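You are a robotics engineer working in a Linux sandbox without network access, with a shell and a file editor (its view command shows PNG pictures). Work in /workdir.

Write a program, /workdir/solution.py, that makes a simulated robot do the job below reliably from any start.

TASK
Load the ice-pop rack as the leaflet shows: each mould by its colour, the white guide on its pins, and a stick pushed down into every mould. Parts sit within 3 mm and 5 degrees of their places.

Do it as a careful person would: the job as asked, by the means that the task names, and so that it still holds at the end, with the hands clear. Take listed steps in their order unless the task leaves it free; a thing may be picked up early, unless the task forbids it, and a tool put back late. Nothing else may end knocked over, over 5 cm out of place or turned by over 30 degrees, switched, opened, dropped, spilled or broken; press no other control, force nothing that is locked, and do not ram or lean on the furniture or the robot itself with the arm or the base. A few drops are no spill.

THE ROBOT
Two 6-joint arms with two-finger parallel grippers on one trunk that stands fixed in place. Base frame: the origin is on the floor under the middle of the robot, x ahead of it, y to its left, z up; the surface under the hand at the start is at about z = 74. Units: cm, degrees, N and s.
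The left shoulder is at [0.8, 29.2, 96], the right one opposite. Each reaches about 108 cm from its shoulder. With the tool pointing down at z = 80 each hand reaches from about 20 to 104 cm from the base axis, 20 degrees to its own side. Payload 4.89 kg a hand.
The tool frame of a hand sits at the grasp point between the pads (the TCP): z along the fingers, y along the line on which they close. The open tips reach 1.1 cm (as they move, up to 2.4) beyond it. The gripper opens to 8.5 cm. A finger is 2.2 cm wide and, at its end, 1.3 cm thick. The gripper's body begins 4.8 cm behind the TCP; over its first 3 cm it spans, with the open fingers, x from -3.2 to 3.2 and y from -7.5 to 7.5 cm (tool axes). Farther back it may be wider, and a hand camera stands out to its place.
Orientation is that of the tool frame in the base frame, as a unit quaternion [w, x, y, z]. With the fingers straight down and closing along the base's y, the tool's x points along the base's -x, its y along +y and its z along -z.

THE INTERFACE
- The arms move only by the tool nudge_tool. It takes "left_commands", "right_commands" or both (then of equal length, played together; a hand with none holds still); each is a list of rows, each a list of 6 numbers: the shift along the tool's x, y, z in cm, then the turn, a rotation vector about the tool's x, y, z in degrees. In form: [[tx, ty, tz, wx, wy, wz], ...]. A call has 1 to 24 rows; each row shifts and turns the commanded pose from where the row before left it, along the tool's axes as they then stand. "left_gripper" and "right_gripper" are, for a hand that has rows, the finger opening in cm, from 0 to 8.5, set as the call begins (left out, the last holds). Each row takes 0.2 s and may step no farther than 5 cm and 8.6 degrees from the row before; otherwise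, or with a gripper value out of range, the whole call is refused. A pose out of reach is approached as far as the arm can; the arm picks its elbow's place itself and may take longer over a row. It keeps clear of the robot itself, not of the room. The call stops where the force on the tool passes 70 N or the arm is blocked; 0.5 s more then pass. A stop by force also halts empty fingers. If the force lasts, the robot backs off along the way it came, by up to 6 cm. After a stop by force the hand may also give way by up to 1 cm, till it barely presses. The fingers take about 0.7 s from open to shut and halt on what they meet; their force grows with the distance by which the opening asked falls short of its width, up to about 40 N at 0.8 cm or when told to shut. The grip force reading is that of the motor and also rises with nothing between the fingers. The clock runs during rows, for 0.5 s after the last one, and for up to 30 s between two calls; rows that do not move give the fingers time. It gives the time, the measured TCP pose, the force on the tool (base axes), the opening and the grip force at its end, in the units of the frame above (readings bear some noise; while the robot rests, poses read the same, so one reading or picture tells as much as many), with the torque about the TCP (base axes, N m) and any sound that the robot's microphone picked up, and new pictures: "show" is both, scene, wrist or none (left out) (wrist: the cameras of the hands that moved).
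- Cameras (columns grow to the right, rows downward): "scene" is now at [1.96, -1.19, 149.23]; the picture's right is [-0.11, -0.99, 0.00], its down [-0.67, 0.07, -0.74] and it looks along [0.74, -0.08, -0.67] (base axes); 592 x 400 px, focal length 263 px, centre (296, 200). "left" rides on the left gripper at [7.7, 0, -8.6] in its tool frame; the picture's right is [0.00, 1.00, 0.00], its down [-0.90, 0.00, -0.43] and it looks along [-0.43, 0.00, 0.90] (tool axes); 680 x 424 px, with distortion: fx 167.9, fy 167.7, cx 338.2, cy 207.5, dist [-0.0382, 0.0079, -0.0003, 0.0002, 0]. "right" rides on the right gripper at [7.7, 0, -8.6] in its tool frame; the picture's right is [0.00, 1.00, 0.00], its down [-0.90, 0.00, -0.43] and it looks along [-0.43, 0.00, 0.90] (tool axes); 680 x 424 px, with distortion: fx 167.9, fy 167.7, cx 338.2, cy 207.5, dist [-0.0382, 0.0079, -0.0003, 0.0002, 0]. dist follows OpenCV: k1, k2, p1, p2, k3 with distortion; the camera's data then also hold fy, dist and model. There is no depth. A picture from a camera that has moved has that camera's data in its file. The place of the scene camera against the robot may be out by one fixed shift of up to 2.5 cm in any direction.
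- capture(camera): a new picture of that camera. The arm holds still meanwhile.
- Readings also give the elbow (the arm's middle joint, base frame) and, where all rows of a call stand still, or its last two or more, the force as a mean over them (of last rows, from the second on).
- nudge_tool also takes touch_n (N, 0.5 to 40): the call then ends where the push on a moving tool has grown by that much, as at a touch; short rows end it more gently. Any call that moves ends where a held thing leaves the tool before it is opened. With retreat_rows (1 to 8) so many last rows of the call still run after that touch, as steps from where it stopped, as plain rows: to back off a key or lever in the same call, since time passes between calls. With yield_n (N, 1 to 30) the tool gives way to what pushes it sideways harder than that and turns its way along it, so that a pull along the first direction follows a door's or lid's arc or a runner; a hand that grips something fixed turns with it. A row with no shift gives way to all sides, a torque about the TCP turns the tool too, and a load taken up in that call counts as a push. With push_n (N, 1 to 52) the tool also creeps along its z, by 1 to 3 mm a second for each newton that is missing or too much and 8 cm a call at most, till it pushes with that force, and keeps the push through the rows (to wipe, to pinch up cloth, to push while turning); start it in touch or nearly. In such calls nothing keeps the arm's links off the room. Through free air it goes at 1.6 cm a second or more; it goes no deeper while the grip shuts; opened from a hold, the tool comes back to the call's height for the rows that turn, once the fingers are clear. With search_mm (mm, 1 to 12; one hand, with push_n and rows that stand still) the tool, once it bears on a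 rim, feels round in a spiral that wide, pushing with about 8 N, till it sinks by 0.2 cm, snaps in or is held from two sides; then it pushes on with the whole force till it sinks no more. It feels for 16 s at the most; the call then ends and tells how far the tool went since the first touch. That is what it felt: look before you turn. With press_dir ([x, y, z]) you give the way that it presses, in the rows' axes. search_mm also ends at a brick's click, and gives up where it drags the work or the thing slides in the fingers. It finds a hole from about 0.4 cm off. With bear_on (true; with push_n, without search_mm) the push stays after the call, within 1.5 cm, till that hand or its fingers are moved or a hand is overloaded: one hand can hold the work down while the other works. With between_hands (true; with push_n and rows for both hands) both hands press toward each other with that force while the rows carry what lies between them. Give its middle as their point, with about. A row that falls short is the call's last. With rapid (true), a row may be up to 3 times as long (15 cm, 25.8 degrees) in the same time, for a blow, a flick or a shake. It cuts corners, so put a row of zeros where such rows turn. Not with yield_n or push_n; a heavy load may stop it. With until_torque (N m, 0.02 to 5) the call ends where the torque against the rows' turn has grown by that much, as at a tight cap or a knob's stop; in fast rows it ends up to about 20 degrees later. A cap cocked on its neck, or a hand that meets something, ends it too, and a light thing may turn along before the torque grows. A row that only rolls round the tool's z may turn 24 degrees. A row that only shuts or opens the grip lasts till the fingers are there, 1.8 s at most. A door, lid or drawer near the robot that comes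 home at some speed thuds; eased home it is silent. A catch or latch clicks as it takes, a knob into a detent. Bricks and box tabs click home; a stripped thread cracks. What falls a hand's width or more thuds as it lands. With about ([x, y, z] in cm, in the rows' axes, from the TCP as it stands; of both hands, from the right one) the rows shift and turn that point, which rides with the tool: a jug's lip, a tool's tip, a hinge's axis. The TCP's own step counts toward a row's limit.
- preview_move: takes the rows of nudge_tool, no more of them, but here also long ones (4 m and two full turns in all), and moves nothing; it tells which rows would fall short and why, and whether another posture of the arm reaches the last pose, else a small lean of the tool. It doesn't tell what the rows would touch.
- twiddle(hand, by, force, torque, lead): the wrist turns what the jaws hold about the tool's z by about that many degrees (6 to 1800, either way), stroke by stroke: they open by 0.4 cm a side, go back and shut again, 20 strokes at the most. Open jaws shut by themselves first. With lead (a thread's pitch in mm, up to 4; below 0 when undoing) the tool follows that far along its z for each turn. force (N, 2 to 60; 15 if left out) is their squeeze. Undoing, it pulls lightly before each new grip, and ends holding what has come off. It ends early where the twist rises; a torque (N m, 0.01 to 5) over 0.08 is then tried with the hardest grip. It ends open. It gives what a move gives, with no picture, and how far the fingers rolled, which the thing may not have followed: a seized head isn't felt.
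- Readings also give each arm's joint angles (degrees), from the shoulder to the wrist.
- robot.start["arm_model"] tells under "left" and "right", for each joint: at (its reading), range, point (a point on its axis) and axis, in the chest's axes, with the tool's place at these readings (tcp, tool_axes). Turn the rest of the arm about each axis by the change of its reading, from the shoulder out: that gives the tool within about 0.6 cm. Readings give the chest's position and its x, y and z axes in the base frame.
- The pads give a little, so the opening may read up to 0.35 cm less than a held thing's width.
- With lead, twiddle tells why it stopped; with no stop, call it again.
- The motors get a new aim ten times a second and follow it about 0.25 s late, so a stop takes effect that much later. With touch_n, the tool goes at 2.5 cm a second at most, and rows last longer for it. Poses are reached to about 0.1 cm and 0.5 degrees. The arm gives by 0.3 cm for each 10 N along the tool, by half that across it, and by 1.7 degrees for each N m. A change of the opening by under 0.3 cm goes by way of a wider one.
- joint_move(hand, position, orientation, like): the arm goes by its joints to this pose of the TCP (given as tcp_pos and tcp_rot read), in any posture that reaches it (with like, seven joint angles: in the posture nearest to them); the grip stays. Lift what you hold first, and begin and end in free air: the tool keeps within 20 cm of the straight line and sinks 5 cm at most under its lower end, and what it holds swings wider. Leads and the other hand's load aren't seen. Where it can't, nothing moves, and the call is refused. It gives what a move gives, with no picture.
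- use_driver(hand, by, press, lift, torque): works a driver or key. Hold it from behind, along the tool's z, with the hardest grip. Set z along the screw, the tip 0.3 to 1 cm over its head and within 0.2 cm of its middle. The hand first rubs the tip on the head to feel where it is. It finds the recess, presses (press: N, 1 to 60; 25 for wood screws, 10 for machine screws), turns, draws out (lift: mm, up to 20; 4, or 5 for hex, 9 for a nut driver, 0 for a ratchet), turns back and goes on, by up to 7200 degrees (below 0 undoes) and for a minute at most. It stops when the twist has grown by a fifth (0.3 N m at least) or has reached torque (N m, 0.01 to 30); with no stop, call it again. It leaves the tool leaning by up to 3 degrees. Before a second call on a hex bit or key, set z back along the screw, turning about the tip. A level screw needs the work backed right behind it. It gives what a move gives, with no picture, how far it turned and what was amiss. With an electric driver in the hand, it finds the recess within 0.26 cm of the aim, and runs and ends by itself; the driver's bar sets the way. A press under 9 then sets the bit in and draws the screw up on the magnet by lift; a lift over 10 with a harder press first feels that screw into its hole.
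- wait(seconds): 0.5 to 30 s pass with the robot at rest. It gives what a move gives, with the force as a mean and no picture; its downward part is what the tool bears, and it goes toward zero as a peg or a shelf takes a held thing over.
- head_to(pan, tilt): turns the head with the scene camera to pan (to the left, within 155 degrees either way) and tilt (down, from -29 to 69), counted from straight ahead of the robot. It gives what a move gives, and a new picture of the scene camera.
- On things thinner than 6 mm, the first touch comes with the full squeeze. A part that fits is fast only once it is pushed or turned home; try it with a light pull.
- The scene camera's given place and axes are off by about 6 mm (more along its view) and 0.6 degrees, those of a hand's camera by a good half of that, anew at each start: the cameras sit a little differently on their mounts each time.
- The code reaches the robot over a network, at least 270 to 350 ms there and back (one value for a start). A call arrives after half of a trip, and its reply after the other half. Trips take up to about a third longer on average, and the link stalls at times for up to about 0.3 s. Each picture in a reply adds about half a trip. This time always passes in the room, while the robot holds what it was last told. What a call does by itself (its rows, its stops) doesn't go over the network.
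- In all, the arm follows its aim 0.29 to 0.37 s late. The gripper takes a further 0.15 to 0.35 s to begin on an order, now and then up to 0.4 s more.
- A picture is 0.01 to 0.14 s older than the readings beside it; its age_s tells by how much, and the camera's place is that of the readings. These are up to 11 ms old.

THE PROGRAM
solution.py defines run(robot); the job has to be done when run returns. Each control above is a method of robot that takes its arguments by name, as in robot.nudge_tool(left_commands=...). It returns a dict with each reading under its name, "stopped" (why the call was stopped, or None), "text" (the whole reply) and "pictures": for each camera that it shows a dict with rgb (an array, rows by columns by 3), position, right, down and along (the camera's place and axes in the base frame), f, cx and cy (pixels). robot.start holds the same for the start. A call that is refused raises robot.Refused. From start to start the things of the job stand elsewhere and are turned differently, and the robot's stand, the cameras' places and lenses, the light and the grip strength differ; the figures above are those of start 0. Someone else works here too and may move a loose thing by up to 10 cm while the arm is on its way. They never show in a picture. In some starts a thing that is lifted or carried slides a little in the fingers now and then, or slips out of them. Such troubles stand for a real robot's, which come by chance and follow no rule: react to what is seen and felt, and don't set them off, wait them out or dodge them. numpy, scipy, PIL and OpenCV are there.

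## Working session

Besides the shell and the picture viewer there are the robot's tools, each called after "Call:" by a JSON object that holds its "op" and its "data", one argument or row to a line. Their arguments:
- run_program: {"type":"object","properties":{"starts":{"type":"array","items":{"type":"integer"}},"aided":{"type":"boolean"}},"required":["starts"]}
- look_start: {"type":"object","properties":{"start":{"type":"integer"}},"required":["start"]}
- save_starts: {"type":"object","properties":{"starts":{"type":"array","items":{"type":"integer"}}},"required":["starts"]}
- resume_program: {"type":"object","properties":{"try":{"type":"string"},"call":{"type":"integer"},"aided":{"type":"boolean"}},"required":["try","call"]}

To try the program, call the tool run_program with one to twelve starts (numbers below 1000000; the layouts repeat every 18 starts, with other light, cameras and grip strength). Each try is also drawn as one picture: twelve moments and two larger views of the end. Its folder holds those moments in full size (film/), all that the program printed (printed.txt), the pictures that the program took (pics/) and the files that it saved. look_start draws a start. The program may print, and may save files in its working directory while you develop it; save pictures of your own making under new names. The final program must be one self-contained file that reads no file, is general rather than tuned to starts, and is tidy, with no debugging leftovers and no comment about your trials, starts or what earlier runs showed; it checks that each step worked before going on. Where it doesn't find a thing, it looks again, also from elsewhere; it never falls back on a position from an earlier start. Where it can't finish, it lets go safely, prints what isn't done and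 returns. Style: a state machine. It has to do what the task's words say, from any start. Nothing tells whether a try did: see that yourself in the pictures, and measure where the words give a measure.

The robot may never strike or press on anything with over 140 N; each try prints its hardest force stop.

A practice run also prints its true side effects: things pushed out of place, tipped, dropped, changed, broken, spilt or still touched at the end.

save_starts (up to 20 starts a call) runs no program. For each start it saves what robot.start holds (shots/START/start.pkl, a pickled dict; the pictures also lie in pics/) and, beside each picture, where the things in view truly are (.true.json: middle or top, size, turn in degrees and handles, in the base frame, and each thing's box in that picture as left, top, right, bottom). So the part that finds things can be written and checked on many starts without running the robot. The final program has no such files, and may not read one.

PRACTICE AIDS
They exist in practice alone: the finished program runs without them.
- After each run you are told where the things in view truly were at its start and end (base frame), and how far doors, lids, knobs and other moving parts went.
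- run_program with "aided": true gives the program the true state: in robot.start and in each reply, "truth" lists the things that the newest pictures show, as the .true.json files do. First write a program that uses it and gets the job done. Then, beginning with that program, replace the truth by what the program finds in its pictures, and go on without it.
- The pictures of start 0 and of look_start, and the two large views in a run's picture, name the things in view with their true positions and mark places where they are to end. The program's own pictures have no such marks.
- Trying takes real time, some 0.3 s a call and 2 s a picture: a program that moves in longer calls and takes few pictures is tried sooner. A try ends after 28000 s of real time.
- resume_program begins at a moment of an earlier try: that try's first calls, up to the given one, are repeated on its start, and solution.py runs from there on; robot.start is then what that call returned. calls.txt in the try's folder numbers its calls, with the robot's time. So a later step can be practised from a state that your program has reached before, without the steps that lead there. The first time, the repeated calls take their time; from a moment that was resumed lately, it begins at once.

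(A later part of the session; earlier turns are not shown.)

Call:
{"op": "run_program", "data": {
  "starts": [66,67,68,69,70,71,72,74,76,79,82,83],
  "aided": true
}}

```text
start 66: the program ran to its end; ended at 1693 s after 662 calls; force stops 0; side effects: pop hibiscus on the floor; picture: runs/019_start66/film.png
truly, at the start (base frame, cm): ice-pop rack middle [67.5, -26.2, 79.9], turned -89.0 degrees; mamey mould middle [74.2, -2.1, 79.2], turned -90.0 degrees; mamey mould middle [57.1, 1.7, 78.7], turned 19.0 degrees; lime mould middle [74.2, -7.3, 79.2], turned -90.0 degrees; lime mould middle [57.6, 9.6, 78.7], turned 123.0 degrees; hibiscus mould middle [74.2, 3.1, 79.2], turned -90.0 degrees; hibiscus mould middle [57.6, -7.4, 78.7], turned -70.0 degrees; pineapple mould middle [80.0, 16.2, 78.7], turned 17.0 degrees; pineapple mould middle [66.2, -2.1, 79.2], turned -90.0 degrees; slotted stick guide middle [85.0, -27.0, 75.7], turned -90.0 degrees; ice-pop stick middle [61.3, -48.0, 80.4], turned -100.0 degrees; ice-pop stick middle [66.2, -49.2, 80.4], turned -100.0 degrees; ice-pop stick middle [60.7, -51.6, 80.4], turned -100.0 degrees; ice-pop stick middle [65.6, -52.7, 80.4], turned -100.0 degrees; ice-pop stick middle [60.0, -55.1, 80.4], turned -100.0 degrees; ice-pop stick middle [64.9, -56.3, 80.4], turned -100.0 degrees
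truly, at the end (base frame, cm): ice-pop rack middle [67.5, -26.2, 79.9], turned -89.0 degrees; mamey mould middle [91.5, -11.6, 75.1], turned -98.0 degrees; lime mould middle [64.1, -23.4, 79.4], turned 91.0 degrees; hibiscus mould middle [71.0, -28.9, 79.4], turned -89.0 degrees; hibiscus mould middle [36.5, -35.5, 1.1], turned -23.0 degrees; pineapple mould middle [71.5, -7.6, 78.3], turned 86.0 degrees; slotted stick guide middle [67.5, -26.1, 85.9], turned -89.0 degrees; ice-pop stick middle [63.6, -19.8, 84.9], turned 1.0 degrees; ice-pop stick middle [70.9, -28.8, 83.7], turned -89.0 degrees; ice-pop stick middle [60.7, -51.6, 80.4], turned -100.0 degrees; ice-pop stick middle [62.3, -44.1, 74.1], turned -113.0 degrees; ice-pop stick middle [60.1, -55.1, 80.4], turned -100.0 degrees; ice-pop stick middle [71.0, -34.4, 83.7], turned -88.0 degrees; ice-pop stick middle [59.9, -56.0, 83.6], turned -100.0 degrees; ice-pop stick middle [70.9, -23.3, 83.7], turned -89.0 degrees; cross handle middle [61.7, 45.0, 74.9], turned -90.0 degrees
The mamey mould stopped 6.6 cm above its place.
The mamey mould stopped 6.6 cm above its place.
The mamey mould stopped 2.0 cm above its place.
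The hibiscus mould stopped 6.7 cm above its place.
The hibiscus mould stopped 6.7 cm above its place.
The hibiscus mould stopped 6.7 cm above its place.
The hibiscus mould stopped 6.7 cm above its place.
The hibiscus mould stopped 6.7 cm above its place.
The hibiscus mould stopped 6.8 cm above its place.
The hibiscus mould stopped 6.7 cm above its place.
The hibiscus mould stopped 2.1 cm above its place.
The stick wasn't gripped.
The stick wasn't gripped.
The rack is loaded.

start 67: the program ran to its end; ended at 2538 s after 1126 calls; force stops 0; side effects: pop lid is still touched; picture: runs/019_start67/film.png
truly, at the start (base frame, cm): ice-pop rack middle [66.3, -21.1, 79.9], turned -96.0 degrees; mamey mould middle [76.1, 2.6, 79.2], turned -91.0 degrees; mamey mould middle [68.2, 8.0, 79.2], turned -91.0 degrees; lime mould middle [76.0, -2.6, 79.2], turned -91.0 degrees; lime mould middle [63.5, 24.8, 78.7], turned -117.0 degrees; hibiscus mould middle [76.2, 7.8, 79.2], turned -91.0 degrees; hibiscus mould middle [57.8, -2.6, 78.7], turned -80.0 degrees; pineapple mould middle [84.1, 19.7, 78.7], turned 94.0 degrees; pineapple mould middle [68.1, 2.8, 79.2], turned -91.0 degrees; slotted stick guide middle [86.8, -26.5, 75.7], turned -95.0 degrees; ice-pop stick middle [62.9, -45.4, 80.4], turned -73.0 degrees; ice-pop stick middle [67.8, -44.2, 80.4], turned -73.0 degrees; ice-pop stick middle [64.0, -48.9, 80.4], turned -73.0 degrees; ice-pop stick middle [68.8, -47.6, 80.4], turned -73.0 degrees; ice-pop stick middle [65.0, -52.3, 80.4], turned -73.0 degrees; ice-pop stick middle [69.9, -51.1, 80.4], turned -73.0 degrees
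truly, at the end (base frame, cm): ice-pop rack middle [66.3, -21.1, 79.9], turned -96.0 degrees; mamey mould middle [89.6, 2.6, 75.1], turned -89.0 degrees; mamey mould middle [70.4, -10.4, 81.1], turned -130.0 degrees; lime mould middle [70.0, -18.8, 79.5], turned -96.0 degrees; lime mould middle [83.2, 4.1, 78.3], turned -91.0 degrees; hibiscus mould middle [69.3, -24.1, 79.5], turned -96.0 degrees; hibiscus mould middle [65.7, -22.3, 82.4], turned -67.0 degrees; pineapple mould middle [62.0, -29.0, 79.4], turned 84.0 degrees; pineapple mould middle [68.8, -29.7, 79.4], turned -96.0 degrees; slotted stick guide middle [66.8, -21.2, 89.1], turned -96.0 degrees; ice-pop stick middle [62.9, -45.4, 80.4], turned -73.0 degrees; ice-pop stick middle [67.8, -44.2, 80.4], turned -73.0 degrees; ice-pop stick middle [64.0, -48.9, 80.4], turned -73.0 degrees; ice-pop stick middle [68.8, -47.6, 80.4], turned -73.0 degrees; ice-pop stick middle [65.0, -52.3, 80.4], turned -73.0 degrees; ice-pop stick middle [69.9, -51.1, 80.4], turned -73.0 degrees
The mamey mould stopped 6.5 cm above its place.
The mamey mould stopped 6.6 cm above its place.
The mamey mould stopped 7.0 cm above its place.
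The mamey mould stopped 7.4 cm above its place.
The mamey mould stopped 7.5 cm above its place.
The mamey mould stopped 7.6 cm above its place.
The mamey mould stopped 7.0 cm above its place.
The mamey mould stopped 7.7 cm above its place.
The mamey mould stopped 8.3 cm above its place.
The mamey mould stopped 8.2 cm above its place.
The mamey mould didn't go into its place.
The mamey mould stopped 1.2 cm above its place.
The mamey mould stopped 1.2 cm above its place.
The mamey mould left the fingers.
The lime mould stopped 7.0 cm above its place.
The lime mould stopped 7.0 cm above its place.
The lime mould stopped 7.0 cm above its place.
The lime mould stopped 7.0 cm above its place.
The lime mould stopped 7.0 cm above its place.
The lime mould stopped 7.0 cm above its place.
The lime mould stopped 7.0 cm above its place.
The lime mould stopped 7.0 cm above its place.
The lime mould stopped 7.0 cm above its place.
The lime mould stopped 7.0 cm above its place.
The lime mould didn't go into its place.
The lime mould doesn't stand where it was put.
The hibiscus mould stopped 5.6 cm above its place.
The hibiscus mould stopped 5.0 cm above its place.
The hibiscus mould stopped 5.6 cm above its place.
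The hibiscus mould stopped 5.8 cm above its place.
The hibiscus mould stopped 5.1 cm above its place.
The hibiscus mould stopped 6.0 cm above its place.
The hibiscus mould stopped 5.9 cm above its place.
The hibiscus mould stopped 5.6 cm above its place.
The hibiscus mould stopped 5.6 cm above its place.
The hibiscus mould left the fingers.
The guide stopped 0.9 cm above its place.
The guide stopped 0.9 cm above its place.
The guide stopped 1.0 cm above its place.
The guide stopped 1.6 cm above its place.
The guide stopped 0.9 cm above its place.
The guide stopped 1.5 cm above its place.
The guide stopped 1.6 cm above its place.
The guide stopped 1.6 cm above its place.
The guide stopped 1.4 cm above its place.
The guide stopped 1.6 cm above its place.
The guide didn't go into its place.

start 68: the program ran to its end; ended at 2816 s after 1167 calls; force stops 0; side effects: pop stick on the floor; picture: runs/019_start68/film.png
truly, at the start (base frame, cm): ice-pop rack middle [86.4, -17.5, 79.9], turned -94.0 degrees; mamey mould middle [95.4, 6.6, 79.2], turned -94.0 degrees; mamey mould middle [87.8, 12.4, 79.2], turned -94.0 degrees; lime mould middle [95.0, 1.5, 79.2], turned -94.0 degrees; lime mould middle [78.2, 17.8, 78.7], turned -102.0 degrees; hibiscus mould middle [95.7, 11.8, 79.2], turned -94.0 degrees; hibiscus mould middle [87.0, 2.1, 79.2], turned -94.0 degrees; pineapple mould middle [86.4, 27.1, 78.7], turned -116.0 degrees; pineapple mould middle [78.0, 11.7, 78.7], turned -134.0 degrees; slotted stick guide middle [105.0, -18.1, 75.7], turned -87.0 degrees; ice-pop stick middle [82.8, -41.9, 80.4], turned -53.0 degrees; ice-pop stick middle [86.9, -39.1, 80.4], turned -53.0 degrees; ice-pop stick middle [84.9, -44.8, 80.4],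 turned -53.0 degrees; ice-pop stick middle [89.1, -42.0, 80.4], turned -53.0 degrees; ice-pop stick middle [87.1, -47.6, 80.4], turned -53.0 degrees; ice-pop stick middle [91.2, -44.8, 80.4], turned -53.0 degrees
truly, at the end (base frame, cm): ice-pop rack middle [86.4, -17.5, 79.9], turned -94.0 degrees; mamey mould middle [95.4, 0.1, 78.3], turned -116.0 degrees; mamey mould middle [83.5, -9.0, 79.5], turned -89.0 degrees; lime mould middle [78.6, 15.1, 75.1], turned -49.0 degrees; hibiscus mould middle [82.8, -19.9, 79.4], turned -94.0 degrees; hibiscus mould middle [89.7, -10.0, 81.9], turned -58.0 degrees; pineapple mould middle [89.1, -26.0, 79.4], turned -94.0 degrees; pineapple mould middle [77.0, 10.3, 78.7], turned -141.0 degrees; slotted stick guide middle [86.4, -17.4, 85.9], turned -94.0 degrees; ice-pop stick middle [50.8, -36.2, 0.1], turned -77.0 degrees; ice-pop stick middle [89.1, -25.9, 83.7], turned 86.0 degrees; ice-pop stick middle [89.5, -20.5, 80.4], turned 84.0 degrees; ice-pop stick middle [84.6, -34.0, 76.9], turned 129.0 degrees; ice-pop stick middle [82.3, -25.4, 80.4], turned 89.0 degrees; ice-pop stick middle [85.6, -25.8, 84.9], turned 75.0 degrees; ice-pop stick middle [90.0, -14.9, 83.7], turned 91.0 degrees
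ve its place.
The stick stopped 6.8 cm above its place.
The stick stopped 6.6 cm above its place.
The stick stopped 6.8 cm above its place.
The stick stopped 6.8 cm above its place.
The stick didn't go into its place.
The stick stopped 3.3 cm above its place.
The stick stopped 3.3 cm above its place.
The stick stopped 3.3 cm above its place.
The stick stopped 3.4 cm above its place.
The stick stopped 3.3 cm above its place.
The stick stopped 3.4 cm above its place.
The stick stopped 3.3 cm above its place.
The stick stopped 3.3 cm above its place.
The stick may not be home.
The stick stopped 6.3 cm above its place.
The stick stopped 7.4 cm above its place.
The stick stopped 5.6 cm above its place.
The stick stopped 8.0 cm above its place.
The stick stopped 6.8 cm above its place.
The stick stopped 6.8 cm above its place.
The stick stopped 6.8 cm above its place.
The stick stopped 6.7 cm above its place.
The stick stopped 6.8 cm above its place.
The stick stopped 6.8 cm above its place.
The stick didn't go into its place.
The stick stopped 3.4 cm above its place.
The stick stopped 3.4 cm above its place.
The stick stopped 5.7 cm above its place.
The stick stopped 7.9 cm above its place.
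The stick stopped 5.6 cm above its place.
The stick stopped 7.9 cm above its place.
The stick stopped 6.7 cm above its place.
The stick stopped 5.5 cm above its place.
The stick stopped 8.1 cm above its place.
The stick stopped 6.9 cm above its place.
The stick stopped 6.9 cm above its place.
The stick stopped 6.9 cm above its place.
The stick didn't go into its place.
The stick stopped 3.6 cm above its place.
The stick may not be home.
The stick stopped 6.8 cm above its place.
The stick stopped 6.7 cm above its place.
The stick stopped 6.7 cm above its place.
The stick stopped 6.7 cm above its place.
The stick stopped 6.7 cm above its place.
The stick stopped 6.7 cm above its place.
The stick stopped 6.7 cm above its place.
The stick stopped 6.7 cm above its place.
The stick stopped 6.7 cm above its place.
The stick stopped 6.7 cm above its place.
The stick didn't go into its place.
The stick stopped 3.4 cm above its place.
The stick stopped 3.4 cm above its place.
The stick stopped 3.4 cm above its place.
The stick stopped 3.4 cm above its place.
The stick stopped 3.4 cm above its place.
The stick stopped 3.5 cm above its place.
The stick stopped 3.4 cm above its place.
The stick stopped 3.4 cm above its place.
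The stick stopped 7.8 cm above its place.
The rack is loaded.

start 69: the program ran to its end; ended at 1048 s after 368 calls; force stops 0; side effects: pop mamey on the floor; picture: runs/019_start69/film.png
truly, at the start (base frame, cm): ice-pop rack middle [73.0, -13.6, 79.9], turned -93.0 degrees; mamey mould middle [83.7, 10.4, 79.2], turned -97.0 degrees; mamey mould middle [62.8, 19.2, 78.7], turned 167.0 degrees; lime mould middle [83.0, 5.2, 79.2], turned -97.0 degrees; lime mould middle [68.1, 33.1, 78.7], turned -43.0 degrees; hibiscus mould middle [84.3, 15.6, 79.2], turned -97.0 degrees; hibiscus mould middle [75.1, 6.2, 79.2], turned -97.0 degrees; pineapple mould middle [76.5, 34.7, 78.7], turned -124.0 degrees; pineapple mould middle [66.7, 8.8, 78.7], turned -29.0 degrees; slotted stick guide middle [91.4, -15.4, 75.7], turned 84.0 degrees; ice-pop stick middle [63.9, -35.5, 80.4], turned -82.0 degrees; ice-pop stick middle [68.9, -35.0, 80.4], turned -82.0 degrees; ice-pop stick middle [64.4, -39.1, 80.4], turned -82.0 degrees; ice-pop stick middle [69.4, -38.6, 80.4], turned -82.0 degrees; ice-pop stick middle [64.9, -42.7, 80.4], turned -82.0 degrees; ice-pop stick middle [69.9, -42.2, 80.4], turned -82.0 degrees
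truly, at the end (base frame, cm): ice-pop rack middle [73.0, -13.7, 79.9], turned -93.0 degrees; lime mould middle [69.9, -10.6, 79.5], turned -93.0 degrees; hibiscus mould middle [69.4, -16.2, 79.4], turned -93.0 degrees; pineapple mould middle [64.5, -31.1, 75.1], turned 12.0 degrees; slotted stick guide middle [73.1, -13.7, 85.9], turned 87.0 degrees; ice-pop stick middle [76.0, -22.1, 83.7], turned -93.0 degrees; ice-pop stick middle [70.8, -14.7, 84.9], turned 27.0 degrees; ice-pop stick middle [76.4, -16.7, 83.7], turned -93.0 degrees; ice-pop stick middle [66.5, -27.4, 74.9], turned -85.0 degrees; ice-pop stick middle [76.6, -11.2, 83.7], turned -93.0 degrees; ice-pop stick middle [70.0, -29.8, 79.5], turned -93.0 degrees; ice-pop stick middle [77.0, -5.7, 83.7], turned 87.0 degrees; ice-pop stick middle [75.6, -33.1, 74.1], turned 49.0 degrees; guide cap middle [69.2, 46.0, 75.4], turned -90.0 degrees; cross handle middle [66.7, 60.0, 74.9], turned -90.0 degrees
The hibiscus mould stopped 5.3 cm above its place.
The rack is loaded.

start 70: the program ran to its end; ended at 2051 s after 819 calls; force stops 20, the hardest at 94 N; side effects: none; picture: runs/019_start70/film.png
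truly, at the start (base frame, cm): ice-pop rack middle [76.5, -12.2, 79.9], turned -88.0 degrees; mamey mould middle [84.9, 12.4, 79.2], turned -90.0 degrees; mamey mould middle [76.9, 17.6, 79.2], turned -90.0 degrees; lime mould middle [84.9, 7.2, 79.2], turned -90.0 degrees; lime mould middle [80.1, 31.4, 78.7], turned -139.0 degrees; hibiscus mould middle [84.9, 17.6, 79.2], turned -90.0 degrees; hibiscus mould middle [68.3, 8.2, 78.7], turned -161.0 degrees; pineapple mould middle [94.8, 20.5, 78.7], turned -12.0 degrees; pineapple mould middle [69.0, 15.0, 78.7], turned 89.0 degrees; slotted stick guide middle [95.0, -12.0, 75.7], turned -90.0 degrees; ice-pop stick middle [79.7, -29.4, 80.4], turned -89.0 degrees; ice-pop stick middle [84.7, -29.6, 80.4], turned -89.0 degrees; ice-pop stick middle [79.8, -33.0, 80.4], turned -89.0 degrees; ice-pop stick middle [84.8, -33.2, 80.4], turned -89.0 degrees; ice-pop stick middle [79.9, -36.6, 80.4], turned -89.0 degrees; ice-pop stick middle [84.9, -36.8, 80.4], turned -89.0 degrees
truly, at the end (base frame, cm): ice-pop rack middle [76.5, -12.2, 79.9], turned -88.0 degrees; mamey mould middle [73.9, 29.9, 78.7], turned -89.0 degrees; lime mould middle [72.9, -9.5, 79.5], turned -89.0 degrees; hibiscus mould middle [71.6, -5.1, 81.1], turned -149.0 degrees; pineapple mould middle [74.4, 30.6, 88.2], turned 90.0 degrees; pineapple mould middle [80.3, -20.3, 79.4], turned -88.0 degrees; slotted stick guide middle [76.5, -12.1, 86.0], turned -88.0 degrees; ice-pop stick middle [80.0, -14.7, 83.7], turned -88.0 degrees; ice-pop stick middle [84.5, -23.4, 80.1], turned 142.0 degrees; ice-pop stick middle [80.2, -20.2, 83.7], turned -88.0 degrees; ice-pop stick middle [75.5, -30.6, 74.5], turned 92.0 degrees; ice-pop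 stick middle [79.7, -29.7, 81.7], turned -88.0 degrees; ice-pop stick middle [79.7, -9.3, 83.7], turned -87.0 degrees; ice-pop stick middle [79.5, -3.8, 83.7], turned 92.0 degrees; ice-pop stick middle [86.1, -46.9, 76.2], turned -89.0 degrees
The mamey mould stopped 7.2 cm above its place.
The mamey mould stopped 7.2 cm above its place.
The mamey mould stopped 7.2 cm above its place.
The mamey mould stopped 7.2 cm above its place.
The mamey mould stopped 7.2 cm above its place.
The mamey mould stopped 7.2 cm above its place.
The mamey mould stopped 7.2 cm above its place.
The mamey mould stopped 7.3 cm above its place.
The mamey mould stopped 7.2 cm above its place.
The mamey mould stopped 7.2 cm above its place.
The mamey mould didn't go into its place.
The mamey mould doesn't stand where it was put.
The pineapple mould stopped 5.8 cm above its place.
The pineapple mould stopped 5.8 cm above its place.
The pineapple mould stopped 5.8 cm above its place.
The pineapple mould stopped 5.8 cm above its place.
The pineapple mould stopped 5.8 cm above its place.
The pineapple mould stopped 5.8 cm above its place.
The pineapple mould stopped 5.8 cm above its place.
The pineapple mould stopped 5.8 cm above its place.
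The pineapple mould stopped 5.8 cm above its place.
The pineapple mould stopped 5.8 cm above its place.
The pineapple mould didn't go into its place.
The pineapple mould left the fingers.
The rack is loaded.

start 71: the program ran to its end; ended at 1006 s after 346 calls; force stops 0; side effects: none; picture: runs/019_start71/film.png
truly, at the start (base frame, cm): ice-pop rack middle [77.3, -12.6, 79.9], turned -95.0 degrees; mamey mould middle [86.9, 12.4, 79.2], turned -89.0 degrees; mamey mould middle [78.8, 17.4, 79.2], turned -89.0 degrees; lime mould middle [87.0, 7.2, 79.2], turned -89.0 degrees; lime mould middle [70.1, 24.3, 78.7], turned -54.0 degrees; hibiscus mould middle [86.8, 17.6, 79.2], turned -89.0 degrees; hibiscus mould middle [68.7, 6.2, 78.7], turned 139.0 degrees; pineapple mould middle [94.6, 31.9, 78.7], turned 130.0 degrees; pineapple mould middle [78.9, 12.2, 79.2], turned -89.0 degrees; slotted stick guide middle [95.0, -13.7, 75.7], turned -92.0 degrees; ice-pop stick middle [77.8, -31.1, 80.4], turned -85.0 degrees; ice-pop stick middle [82.8, -30.9, 80.4], turned -85.0 degrees; ice-pop stick middle [78.1, -34.7, 80.4], turned -85.0 degrees; ice-pop stick middle [83.1, -34.4, 80.4], turned -85.0 degrees; ice-pop stick middle [78.4, -38.2, 80.4], turned -85.0 degrees; ice-pop stick middle [83.4, -38.0, 80.4], turned -85.0 degrees
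truly, at the end (base frame, cm): ice-pop rack middle [77.3, -12.6, 79.9], turned -95.0 degrees; mamey mould middle [81.0, 5.5, 79.6], turned -97.0 degrees; lime mould middle [66.3, 24.5, 75.1], turned -140.0 degrees; hibiscus mould middle [73.6, -15.1, 79.4], turned -95.0 degrees; hibiscus mould middle [68.7, 6.2, 78.7], turned 139.0 degrees; pineapple mould middle [73.1, -20.6, 79.4], turned 85.0 degrees; slotted stick guide middle [77.2, -12.6, 85.9], turned -95.0 degrees; ice-pop stick middle [80.3, -15.6, 80.4], turned -96.0 degrees; ice-pop stick middle [75.9, -17.3, 85.1], turned -5.0 degrees; ice-pop stick middle [79.9, -21.1, 83.7], turned -95.0 degrees; ice-pop stick middle [74.9, -12.5, 84.9], turned -7.0 degrees; ice-pop stick middle [80.8, -10.1, 83.7], turned 86.0 degrees; ice-pop stick middle [78.8, -5.2, 84.9], turned -174.0 degrees; ice-pop stick middle [81.3, -4.7, 83.7], turned 85.0 degrees; ice-pop stick middle [82.2, -33.8, 78.3], turned 41.0 degrees
The hibiscus mould isn't where it was.
The rack is loaded.

start 72: the program ran to its end; ended at 1172 s after 418 calls; force stops 0; side effects: none; picture: runs/019_start72/film.png
truly, at the start (base frame, cm): ice-pop rack middle [76.8, -21.4, 79.9], turned -88.0 degrees; mamey mould middle [94.5, 9.3, 78.7], turned 17.0 degrees; mamey mould middle [73.7, 8.4, 79.2], turned -90.0 degrees; lime mould middle [99.6, -2.2, 78.7], turned 75.0 degrees; lime mould middle [70.3, 24.2, 78.7], turned -65.0 degrees; hibiscus mould middle [81.7, 8.3, 79.2], turned -90.0 degrees; hibiscus mould middle [73.6, -2.0, 79.2], turned -90.0 degrees; pineapple mould middle [88.1, 15.0, 78.7], turned -105.0 degrees; pineapple mould middle [73.6, 3.2, 79.2], turned -90.0 degrees; slotted stick guide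 middle [94.6, -20.1, 75.7], turned -90.0 degrees; ice-pop stick middle [75.4, -42.1, 80.4], turned -87.0 degrees; ice-pop stick middle [80.4, -42.0, 80.4], turned -87.0 degrees; ice-pop stick middle [75.6, -45.6, 80.4], turned -87.0 degrees; ice-pop stick middle [80.6, -45.6, 80.4], turned -87.0 degrees; ice-pop stick middle [75.8, -49.2, 80.4], turned -87.0 degrees; ice-pop stick middle [80.8, -49.2, 80.4], turned -87.0 degrees
truly, at the end (base frame, cm): ice-pop rack middle [76.8, -21.4, 79.9], turned -88.0 degrees; mamey mould middle [92.1, -15.0, 75.7], turned -172.0 degrees; mamey mould middle [80.0, -13.0, 79.8], turned -88.0 degrees; lime mould middle [73.2, -18.9, 79.4], turned 92.0 degrees; lime mould middle [80.2, -18.5, 79.4], turned -88.0 degrees; hibiscus mould middle [80.3, -24.1, 79.4], turned -87.0 degrees; hibiscus mould middle [73.8, -2.1, 79.2], turned -90.0 degrees; pineapple mould middle [78.1, 12.2, 78.3], turned -63.0 degrees; pineapple mould middle [80.6, -29.4, 79.4], turned -87.0 degrees; slotted stick guide middle [94.6, -20.1, 75.7], turned -90.0 degrees; ice-pop stick middle [80.4, -42.0, 80.4], turned -87.0 degrees; ice-pop stick middle [75.6, -45.6, 80.4], turned -87.0 degrees; ice-pop stick middle [80.6, -45.6, 80.4], turned -87.0 degrees; ice-pop stick middle [75.8, -49.2, 80.4], turned -87.0 degrees; ice-pop stick middle [80.8, -49.2, 80.4], turned -87.0 degrees; ice-pop stick middle [76.0, -52.8, 80.4], turned -87.0 degrees
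The mamey mould stopped 6.4 cm above its place.
The mamey mould stopped 6.4 cm above its place.
The mamey mould stopped 6.4 cm above its place.
The mamey mould stopped 6.4 cm above its place.
The mamey mould stopped 6.8 cm above its place.
The mamey mould doesn't stand where it was put.
The lime mould doesn't stand where it was put.
The guide wasn't gripped.
The guide wasn't gripped.
The guide wasn't gripped.
The guide wasn't gripped.
The guide wasn't gripped.
The guide wasn't gripped.
The guide wasn't gripped.
The guide wasn't gripped.
The guide wasn't gripped.
The guide wasn't gripped.
The guide wasn't gripped.

start 74: the program ran to its end; ended at 2791 s after 1206 calls; force stops 0; side effects: pop stick is still touched; picture: runs/019_start74/film.png
truly, at the start (base frame, cm): ice-pop rack middle [76.4, -18.7, 79.9], turned -91.0 degrees; mamey mould middle [83.5, 6.9, 79.2], turned -95.0 degrees; mamey mould middle [65.9, 13.2, 78.7], turned -29.0 degrees; lime mould middle [83.1, 1.8, 79.2], turned -95.0 degrees; lime mould middle [82.8, 26.2, 78.7], turned 107.0 degrees; hibiscus mould middle [83.9, 12.1, 79.2], turned -95.0 degrees; hibiscus mould middle [75.1, 2.4, 79.2], turned -95.0 degrees; pineapple mould middle [84.3, 17.3, 79.2], turned -95.0 degrees; pineapple mould middle [75.5, 7.6, 79.2], turned -95.0 degrees; slotted stick guide middle [96.7, -25.1, 75.7], turned -93.0 degrees; ice-pop stick middle [78.2, -36.4, 80.4], turned -85.0 degrees; ice-pop stick middle [83.2, -36.2, 80.4], turned -85.0 degrees; ice-pop stick middle [78.5, -40.0, 80.4], turned -85.0 degrees; ice-pop stick middle [83.5, -39.8, 80.4], turned -85.0 degrees; ice-pop stick middle [78.8, -43.6, 80.4], turned -85.0 degrees; ice-pop stick middle [83.8,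 -43.4, 80.4], turned -85.0 degrees
truly, at the end (base frame, cm): ice-pop rack middle [76.4, -18.7, 79.9], turned -91.0 degrees; mamey mould middle [73.3, -15.6, 81.1], turned -91.0 degrees; mamey mould middle [80.0, -10.6, 79.4], turned -91.0 degrees; lime mould middle [79.8, -16.1, 79.4], turned -91.0 degrees; lime mould middle [74.0, 26.7, 75.1], turned 91.0 degrees; hibiscus mould middle [88.7, -7.8, 78.7], turned -91.0 degrees; hibiscus mould middle [79.7, -21.6, 79.5], turned -91.0 degrees; pineapple mould middle [72.8, -26.9, 79.4], turned -86.0 degrees; pineapple mould middle [79.7, -27.1, 79.4], turned -91.0 degrees; slotted stick guide middle [76.3, -18.7, 86.0], turned -91.0 degrees; ice-pop stick middle [77.2, -26.7, 85.1], turned -15.0 degrees; ice-pop stick middle [77.4, -33.8, 74.1], turned -86.0 degrees; ice-pop stick middle [79.6, -27.0, 83.7], turned -91.0 degrees; ice-pop stick middle [78.5, -36.8, 78.3], turned 88.0 degrees; ice-pop stick middle [82.1, -35.7, 82.0], turned -85.0 degrees; ice-pop stick middle [73.5, -42.0, 74.1], turned 179.0 degrees
.
The stick stopped 6.2 cm above its place.
The stick stopped 7.4 cm above its place.
The stick stopped 6.8 cm above its place.
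The stick didn't go into its place.
The stick stopped 6.4 cm above its place.
The stick stopped 6.8 cm above its place.
The stick stopped 6.8 cm above its place.
The stick stopped 7.2 cm above its place.
The stick stopped 5.9 cm above its place.
The stick stopped 7.8 cm above its place.
The stick stopped 6.7 cm above its place.
The stick stopped 5.7 cm above its place.
The stick stopped 7.9 cm above its place.
The stick stopped 6.8 cm above its place.
The stick didn't go into its place.
The stick stopped 3.3 cm above its place.
The stick stopped 3.4 cm above its place.
The stick stopped 3.2 cm above its place.
The stick stopped 3.3 cm above its place.
The stick stopped 3.3 cm above its place.
The stick stopped 3.5 cm above its place.
The stick stopped 3.3 cm above its place.
The stick stopped 3.2 cm above its place.
The stick stopped 3.3 cm above its place.
The stick stopped 3.2 cm above its place.
The stick didn't go into its place.
The stick left the fingers.
The stick stopped 5.8 cm above its place.
The stick stopped 8.0 cm above its place.
The stick stopped 5.7 cm above its place.
The stick stopped 7.9 cm above its place.
The stick stopped 5.5 cm above its place.
The stick stopped 8.1 cm above its place.
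The stick stopped 6.9 cm above its place.
The stick stopped 5.6 cm above its place.
The stick stopped 8.0 cm above its place.
The stick stopped 6.8 cm above its place.
The stick didn't go into its place.
The stick stopped 3.3 cm above its place.
The stick stopped 3.3 cm above its place.
The stick stopped 3.3 cm above its place.
The stick stopped 3.3 cm above its place.
The stick stopped 3.3 cm above its place.
The stick stopped 3.3 cm above its place.
The stick stopped 3.3 cm above its place.
The stick stopped 3.3 cm above its place.
The stick stopped 3.3 cm above its place.
The stick stopped 3.3 cm above its place.
The stick didn't go into its place.
The stick left the fingers.
The stick stopped 6.5 cm above its place.
The stick stopped 6.8 cm above its place.
The stick stopped 7.3 cm above its place.
The stick stopped 6.3 cm above its place.
The stick stopped 7.4 cm above its place.
The stick stopped 6.8 cm above its place.
The stick stopped 5.6 cm above its place.
The stick stopped 8.0 cm above its place.
The stick stopped 6.8 cm above its place.
The stick stopped 6.9 cm above its place.
The stick didn't go into its place.

start 76: the program ran to its end; ended at 1039 s after 338 calls; force stops 0; side effects: none; picture: runs/019_start76/film.png
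truly, at the start (base frame, cm): ice-pop rack middle [75.5, -13.2, 79.9], turned -89.0 degrees; mamey mould middle [83.9, 12.1, 79.2], turned -93.0 degrees; mamey mould middle [76.2, 17.7, 79.2], turned -93.0 degrees; lime mould middle [96.1, 9.2, 78.7], turned 28.0 degrees; lime mould middle [74.0, 33.2, 78.7], turned -161.0 degrees; hibiscus mould middle [84.2, 17.3, 79.2], turned -93.0 degrees; hibiscus mould middle [75.7, 7.3, 79.2], turned -93.0 degrees; pineapple mould middle [96.8, 18.2, 78.7], turned -43.0 degrees; pineapple mould middle [75.9, 12.5, 79.2], turned -93.0 degrees; slotted stick guide middle [95.1, -11.8, 75.7], turned 98.0 degrees; ice-pop stick middle [77.2, -37.3, 80.4], turned -60.0 degrees; ice-pop stick middle [81.7, -35.0, 80.4], turned -60.0 degrees; ice-pop stick middle [79.0, -40.4, 80.4], turned -60.0 degrees; ice-pop stick middle [83.5, -38.1, 80.4], turned -60.0 degrees; ice-pop stick middle [80.8, -43.6, 80.4], turned -60.0 degrees; ice-pop stick middle [85.3, -41.3, 80.4], turned -60.0 degrees
truly, at the end (base frame, cm): ice-pop rack middle [75.5, -13.2, 79.9], turned -89.0 degrees; mamey mould middle [15.6, 13.3, 5.7], turned -55.0 degrees; mamey mould middle [72.0, -5.0, 79.4], turned -89.0 degrees; lime mould middle [99.3, 11.5, 75.1], turned 67.0 degrees; hibiscus mould middle [72.1, -16.1, 79.4], turned -89.0 degrees; pineapple mould middle [103.7, 20.4, 75.1], turned 56.0 degrees; pineapple mould middle [79.2, -21.5, 79.4], turned -89.0 degrees; slotted stick guide middle [75.5, -13.2, 85.9], turned 92.0 degrees; ice-pop stick middle [79.1, -21.4, 83.7], turned 92.0 degrees; ice-pop stick middle [73.9, -13.4, 84.9], turned -161.0 degrees; ice-pop stick middle [78.9, -15.8, 83.7], turned 92.0 degrees; ice-pop stick middle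 [65.0, -37.7, 74.1], turned -178.0 degrees; ice-pop stick middle [72.4, -35.8, 74.1], turned 129.0 degrees; ice-pop stick middle [76.6, -17.7, 85.3], turned -10.0 degrees; ice-pop stick middle [78.7, -4.9, 80.4], turned 92.0 degrees; ice-pop stick middle [78.9, -10.3, 83.7], turned 92.0 degrees
The rack is loaded.

start 79: the program ran to its end; ended at 2700 s after 1127 calls; force stops 0; side effects: pop stick on the floor; pop stick on the floor; pop stick on the floor; picture: runs/019_start79/film.png
truly, at the start (base frame, cm): ice-pop rack middle [64.7, -12.5, 79.9], turned -90.0 degrees; mamey mould middle [81.4, 10.2, 78.7], turned 170.0 degrees; mamey mould middle [63.6, 16.0, 79.2], turned -92.0 degrees; lime mould middle [71.3, 5.4, 79.2], turned -92.0 degrees; lime mould middle [64.1, 34.1, 78.7], turned -57.0 degrees; hibiscus mould middle [71.6, 15.8, 79.2], turned -92.0 degrees; hibiscus mould middle [63.3, 5.6, 79.2], turned -92.0 degrees; pineapple mould middle [88.8, 26.5, 78.7], turned 120.0 degrees; pineapple mould middle [63.4, 10.8, 79.2], turned -92.0 degrees; slotted stick guide middle [85.8, -10.4, 75.7], turned -93.0 degrees; ice-pop stick middle [71.8, -29.9, 80.4], turned -96.0 degrees; ice-pop stick middle [76.7, -30.6, 80.4], turned -96.0 degrees; ice-pop stick middle [71.4, -33.4, 80.4], turned -96.0 degrees; ice-pop stick middle [76.3, -34.2, 80.4], turned -96.0 degrees; ice-pop stick middle [71.0, -37.0, 80.4], turned -96.0 degrees; ice-pop stick middle [75.9, -37.8, 80.4], turned -96.0 degrees
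truly, at the end (base frame, cm): ice-pop rack middle [64.8, -12.5, 79.9], turned -90.0 degrees; mamey mould middle [71.2, -11.7, 81.1], turned 92.0 degrees; mamey mould middle [68.3, -4.4, 79.5], turned -90.0 degrees; lime mould middle [71.3, 0.2, 81.1], turned -54.0 degrees; lime mould middle [80.9, 8.2, 78.7], turned -89.0 degrees; hibiscus mould middle [64.6, 6.4, 85.1], turned -108.0 degrees; hibiscus mould middle [63.3, 5.5, 79.2], turned -90.0 degrees; pineapple mould middle [63.4, 10.7, 79.2], turned -91.0 degrees; slotted stick guide middle [64.7, -12.5, 86.0], turned -90.0 degrees; ice-pop stick middle [71.8, -29.8, 80.4], turned -96.0 degrees; ice-pop stick middle [71.5, -31.1, 83.3], turned -97.0 degrees; ice-pop stick middle [68.1, -20.9, 83.7], turned -90.0 degrees; ice-pop stick middle [68.2, -15.4, 80.4], turned -93.0 degrees; ice-pop stick middle [23.9, 13.2, 0.1], turned -43.0 degrees; ice-pop stick middle [33.8, -5.8, 0.1], turned -83.0 degrees; ice-pop stick middle [68.1, -9.8, 80.4], turned -90.0 degrees
The mamey mould stopped 7.0 cm above its place.
The mamey mould stopped 6.8 cm above its place.
The mamey mould stopped 6.6 cm above its place.
The mamey mould stopped 7.1 cm above its place.
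The mamey mould stopped 7.4 cm above its place.
The mamey mould stopped 2.1 cm above its place.
The mamey mould stopped 5.4 cm above its place.
The mamey mould stopped 5.3 cm above its place.
The mamey mould stopped 5.5 cm above its place.
The mamey mould stopped 5.4 cm above its place.
The mamey mould didn't go into its place.
The mamey mould didn't get to its goal.
The mamey mould left the fingers.
The lime mould stopped 6.8 cm above its place.
The lime mould stopped 7.3 cm above its place.
The lime mould stopped 6.6 cm above its place.
The lime mould stopped 7.3 cm above its place.
The lime mould stopped 7.4 cm above its place.
The lime mould stopped 7.6 cm above its place.
The lime mould stopped 7.5 cm above its place.
The lime mould stopped 7.6 cm above its place.
The lime mould stopped 7.4 cm above its place.
The lime mould stopped 7.9 cm above its place.
The lime mould didn't go into its place.
The lime mould doesn't stand where it was put.
The hibiscus mould stopped 6.9 cm above its place.
The hibiscus mould stopped 6.7 cm above its place.
The hibiscus mould stopped 6.6 cm above its place.
The hibiscus mould stopped 7.1 cm above its place.
The hibiscus mould stopped 7.4 cm above its place.
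The hibiscus mould stopped 7.4 cm above its place.
The hibiscus mould didn't get to its goal.
The hibiscus mould isn't where it was.
The pineapple mould isn't where it was.
The stick wasn't gripped.
The rack is loaded.

start 82: the program ran to its end; ended at 1885 s after 779 calls; force stops 0; side effects: none; picture: runs/019_start82/film.png
truly, at the start (base frame, cm): ice-pop rack middle [81.4, -27.6, 79.9], turned -91.0 degrees; mamey mould middle [89.2, -2.1, 79.2], turned -90.0 degrees; mamey mould middle [73.4, -1.5, 78.7], turned -148.0 degrees; lime mould middle [99.5, -11.0, 78.7], turned -93.0 degrees; lime mould middle [81.2, 8.3, 79.2], turned -90.0 degrees; hibiscus mould middle [89.2, 3.1, 79.2], turned -90.0 degrees; hibiscus mould middle [81.2, -7.3, 79.2], turned -90.0 degrees; pineapple mould middle [88.1, 17.1, 78.7], turned 4.0 degrees; pineapple mould middle [81.2, -2.1, 79.2], turned -90.0 degrees; slotted stick guide middle [104.0, -28.6, 75.7], turned -93.0 degrees; ice-pop stick middle [88.7, -47.0, 80.4], turned -111.0 degrees; ice-pop stick middle [93.2, -49.0, 80.4], turned -111.0 degrees; ice-pop stick middle [87.4, -50.4, 80.4], turned -111.0 degrees; ice-pop stick middle [92.0, -52.4, 80.4], turned -111.0 degrees; ice-pop stick middle [86.1, -53.8, 80.4], turned -111.0 degrees; ice-pop stick middle [90.7, -55.8, 80.4], turned -111.0 degrees
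truly, at the end (base frame, cm): ice-pop rack middle [81.5, -27.6, 79.9], turned -91.0 degrees; mamey mould middle [78.1, -19.4, 79.4], turned -90.0 degrees; mamey mould middle [84.9, -19.3, 79.4], turned 89.0 degrees; lime mould middle [79.5, -18.0, 85.9], turned 116.0 degrees; lime mould middle [85.0, -24.9, 79.4], turned -90.0 degrees; hibiscus mould middle [89.1, 3.1, 79.2], turned -90.0 degrees; hibiscus mould middle [84.9, -30.3, 79.4], turned -91.0 degrees; pineapple mould middle [78.0, -35.9, 79.4], turned -91.0 degrees; pineapple mould middle [84.7, -36.0, 79.4], turned -91.0 degrees; slotted stick guide middle [81.5, -27.6, 85.9], turned -91.0 degrees; ice-pop stick middle [105.4, -31.7, 74.1], turned -148.0 degrees; ice-pop stick middle [95.3, -39.6, 74.1], turned -21.0 degrees; ice-pop stick middle [84.8, -30.3, 83.7], turned -90.0 degrees; ice-pop stick middle [77.2, -43.1, 74.1], turned -88.0 degrees; ice-pop stick middle [79.4, -29.4, 84.9], turned 179.0 degrees; ice-pop stick middle [84.7, -35.9, 83.7], turned -90.0 degrees
The lime mould stopped 6.6 cm above its place.
The lime mould stopped 6.6 cm above its place.
The lime mould stopped 6.6 cm above its place.
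The lime mould stopped 6.6 cm above its place.
The lime mould stopped 6.6 cm above its place.
The lime mould stopped 6.6 cm above its place.
The lime mould stopped 6.6 cm above its place.
The lime mould stopped 6.6 cm above its place.
The lime mould stopped 6.6 cm above its place.
The lime mould stopped 6.6 cm above its place.
The lime mould didn't go into its place.
The stick stopped 6.7 cm above its place.
The stick stopped 6.5 cm above its place.
The stick stopped 5.9 cm above its place.
The stick stopped 6.5 cm above its place.
The stick stopped 7.0 cm above its place.
The stick stopped 7.2 cm above its place.
The stick stopped 7.0 cm above its place.
The stick stopped 6.8 cm above its place.
The stick stopped 6.5 cm above its place.
The stick didn't get to its goal.
The rack is loaded.

start 83: the program ran to its end; ended at 960 s after 344 calls; force stops 0; side effects: none; picture: runs/019_start83/film.png
truly, at the start (base frame, cm): ice-pop rack middle [77.4, -28.8, 79.9], turned -90.0 degrees; mamey mould middle [85.6, -3.3, 79.2], turned -92.0 degrees; mamey mould middle [69.1, -1.1, 78.7], turned 113.0 degrees; lime mould middle [85.4, -8.5, 79.2], turned -92.0 degrees; lime mould middle [69.9, 14.3, 78.7], turned 140.0 degrees; hibiscus mould middle [85.8, 1.9, 79.2], turned -92.0 degrees; hibiscus mould middle [68.7, -8.3, 78.7], turned 139.0 degrees; pineapple mould middle [79.3, 14.7, 78.7], turned -109.0 degrees; pineapple mould middle [77.6, -3.0, 79.2], turned -92.0 degrees; slotted stick guide middle [94.4, -26.2, 75.7], turned -90.0 degrees; ice-pop stick middle [91.6, -44.3, 80.4], turned -99.0 degrees; ice-pop stick middle [90.4, -51.4, 80.4], turned -99.0 degrees; ice-pop stick middle [89.8, -54.9, 80.4], turned -99.0 degrees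; ice-pop stick middle [94.8, -55.8, 80.4], turned -99.0 degrees
truly, at the end (base frame, cm): ice-pop rack middle [77.4, -28.8, 79.9], turned -90.0 degrees; mamey mould middle [80.9, -20.5, 79.4], turned -90.0 degrees; mamey mould middle [79.2, -13.1, 76.1], turned 85.0 degrees; lime mould middle [80.9, -26.2, 79.4], turned -90.0 degrees; lime mould middle [74.1, -26.1, 79.4], turned 90.0 degrees; hibiscus mould middle [80.8, -31.5, 79.4], turned -90.0 degrees; hibiscus mould middle [74.1, -31.5, 79.4], turned -90.0 degrees; pineapple mould middle [80.7, -37.2, 79.4], turned -90.0 degrees; pineapple mould middle [71.6, -7.6, 76.3], turned -5.0 degrees; slotted stick guide middle [77.4, -28.8, 85.9], turned -90.0 degrees; ice-pop stick middle [80.7, -31.5, 83.7], turned -90.0 degrees; ice-pop stick middle [90.3, -22.1, 74.1], turned 164.0 degrees; ice-pop stick middle [82.4, -34.2, 85.1], turned 41.0 degrees; ice-pop stick middle [80.8, -26.0, 83.7], turned -90.0 degrees; ice-pop stick middle [80.8, -37.0, 83.7], turned -90.0 degrees; ice-pop stick middle [78.8, -33.9, 84.9], turned 21.0 degrees
The rack is loaded.
```

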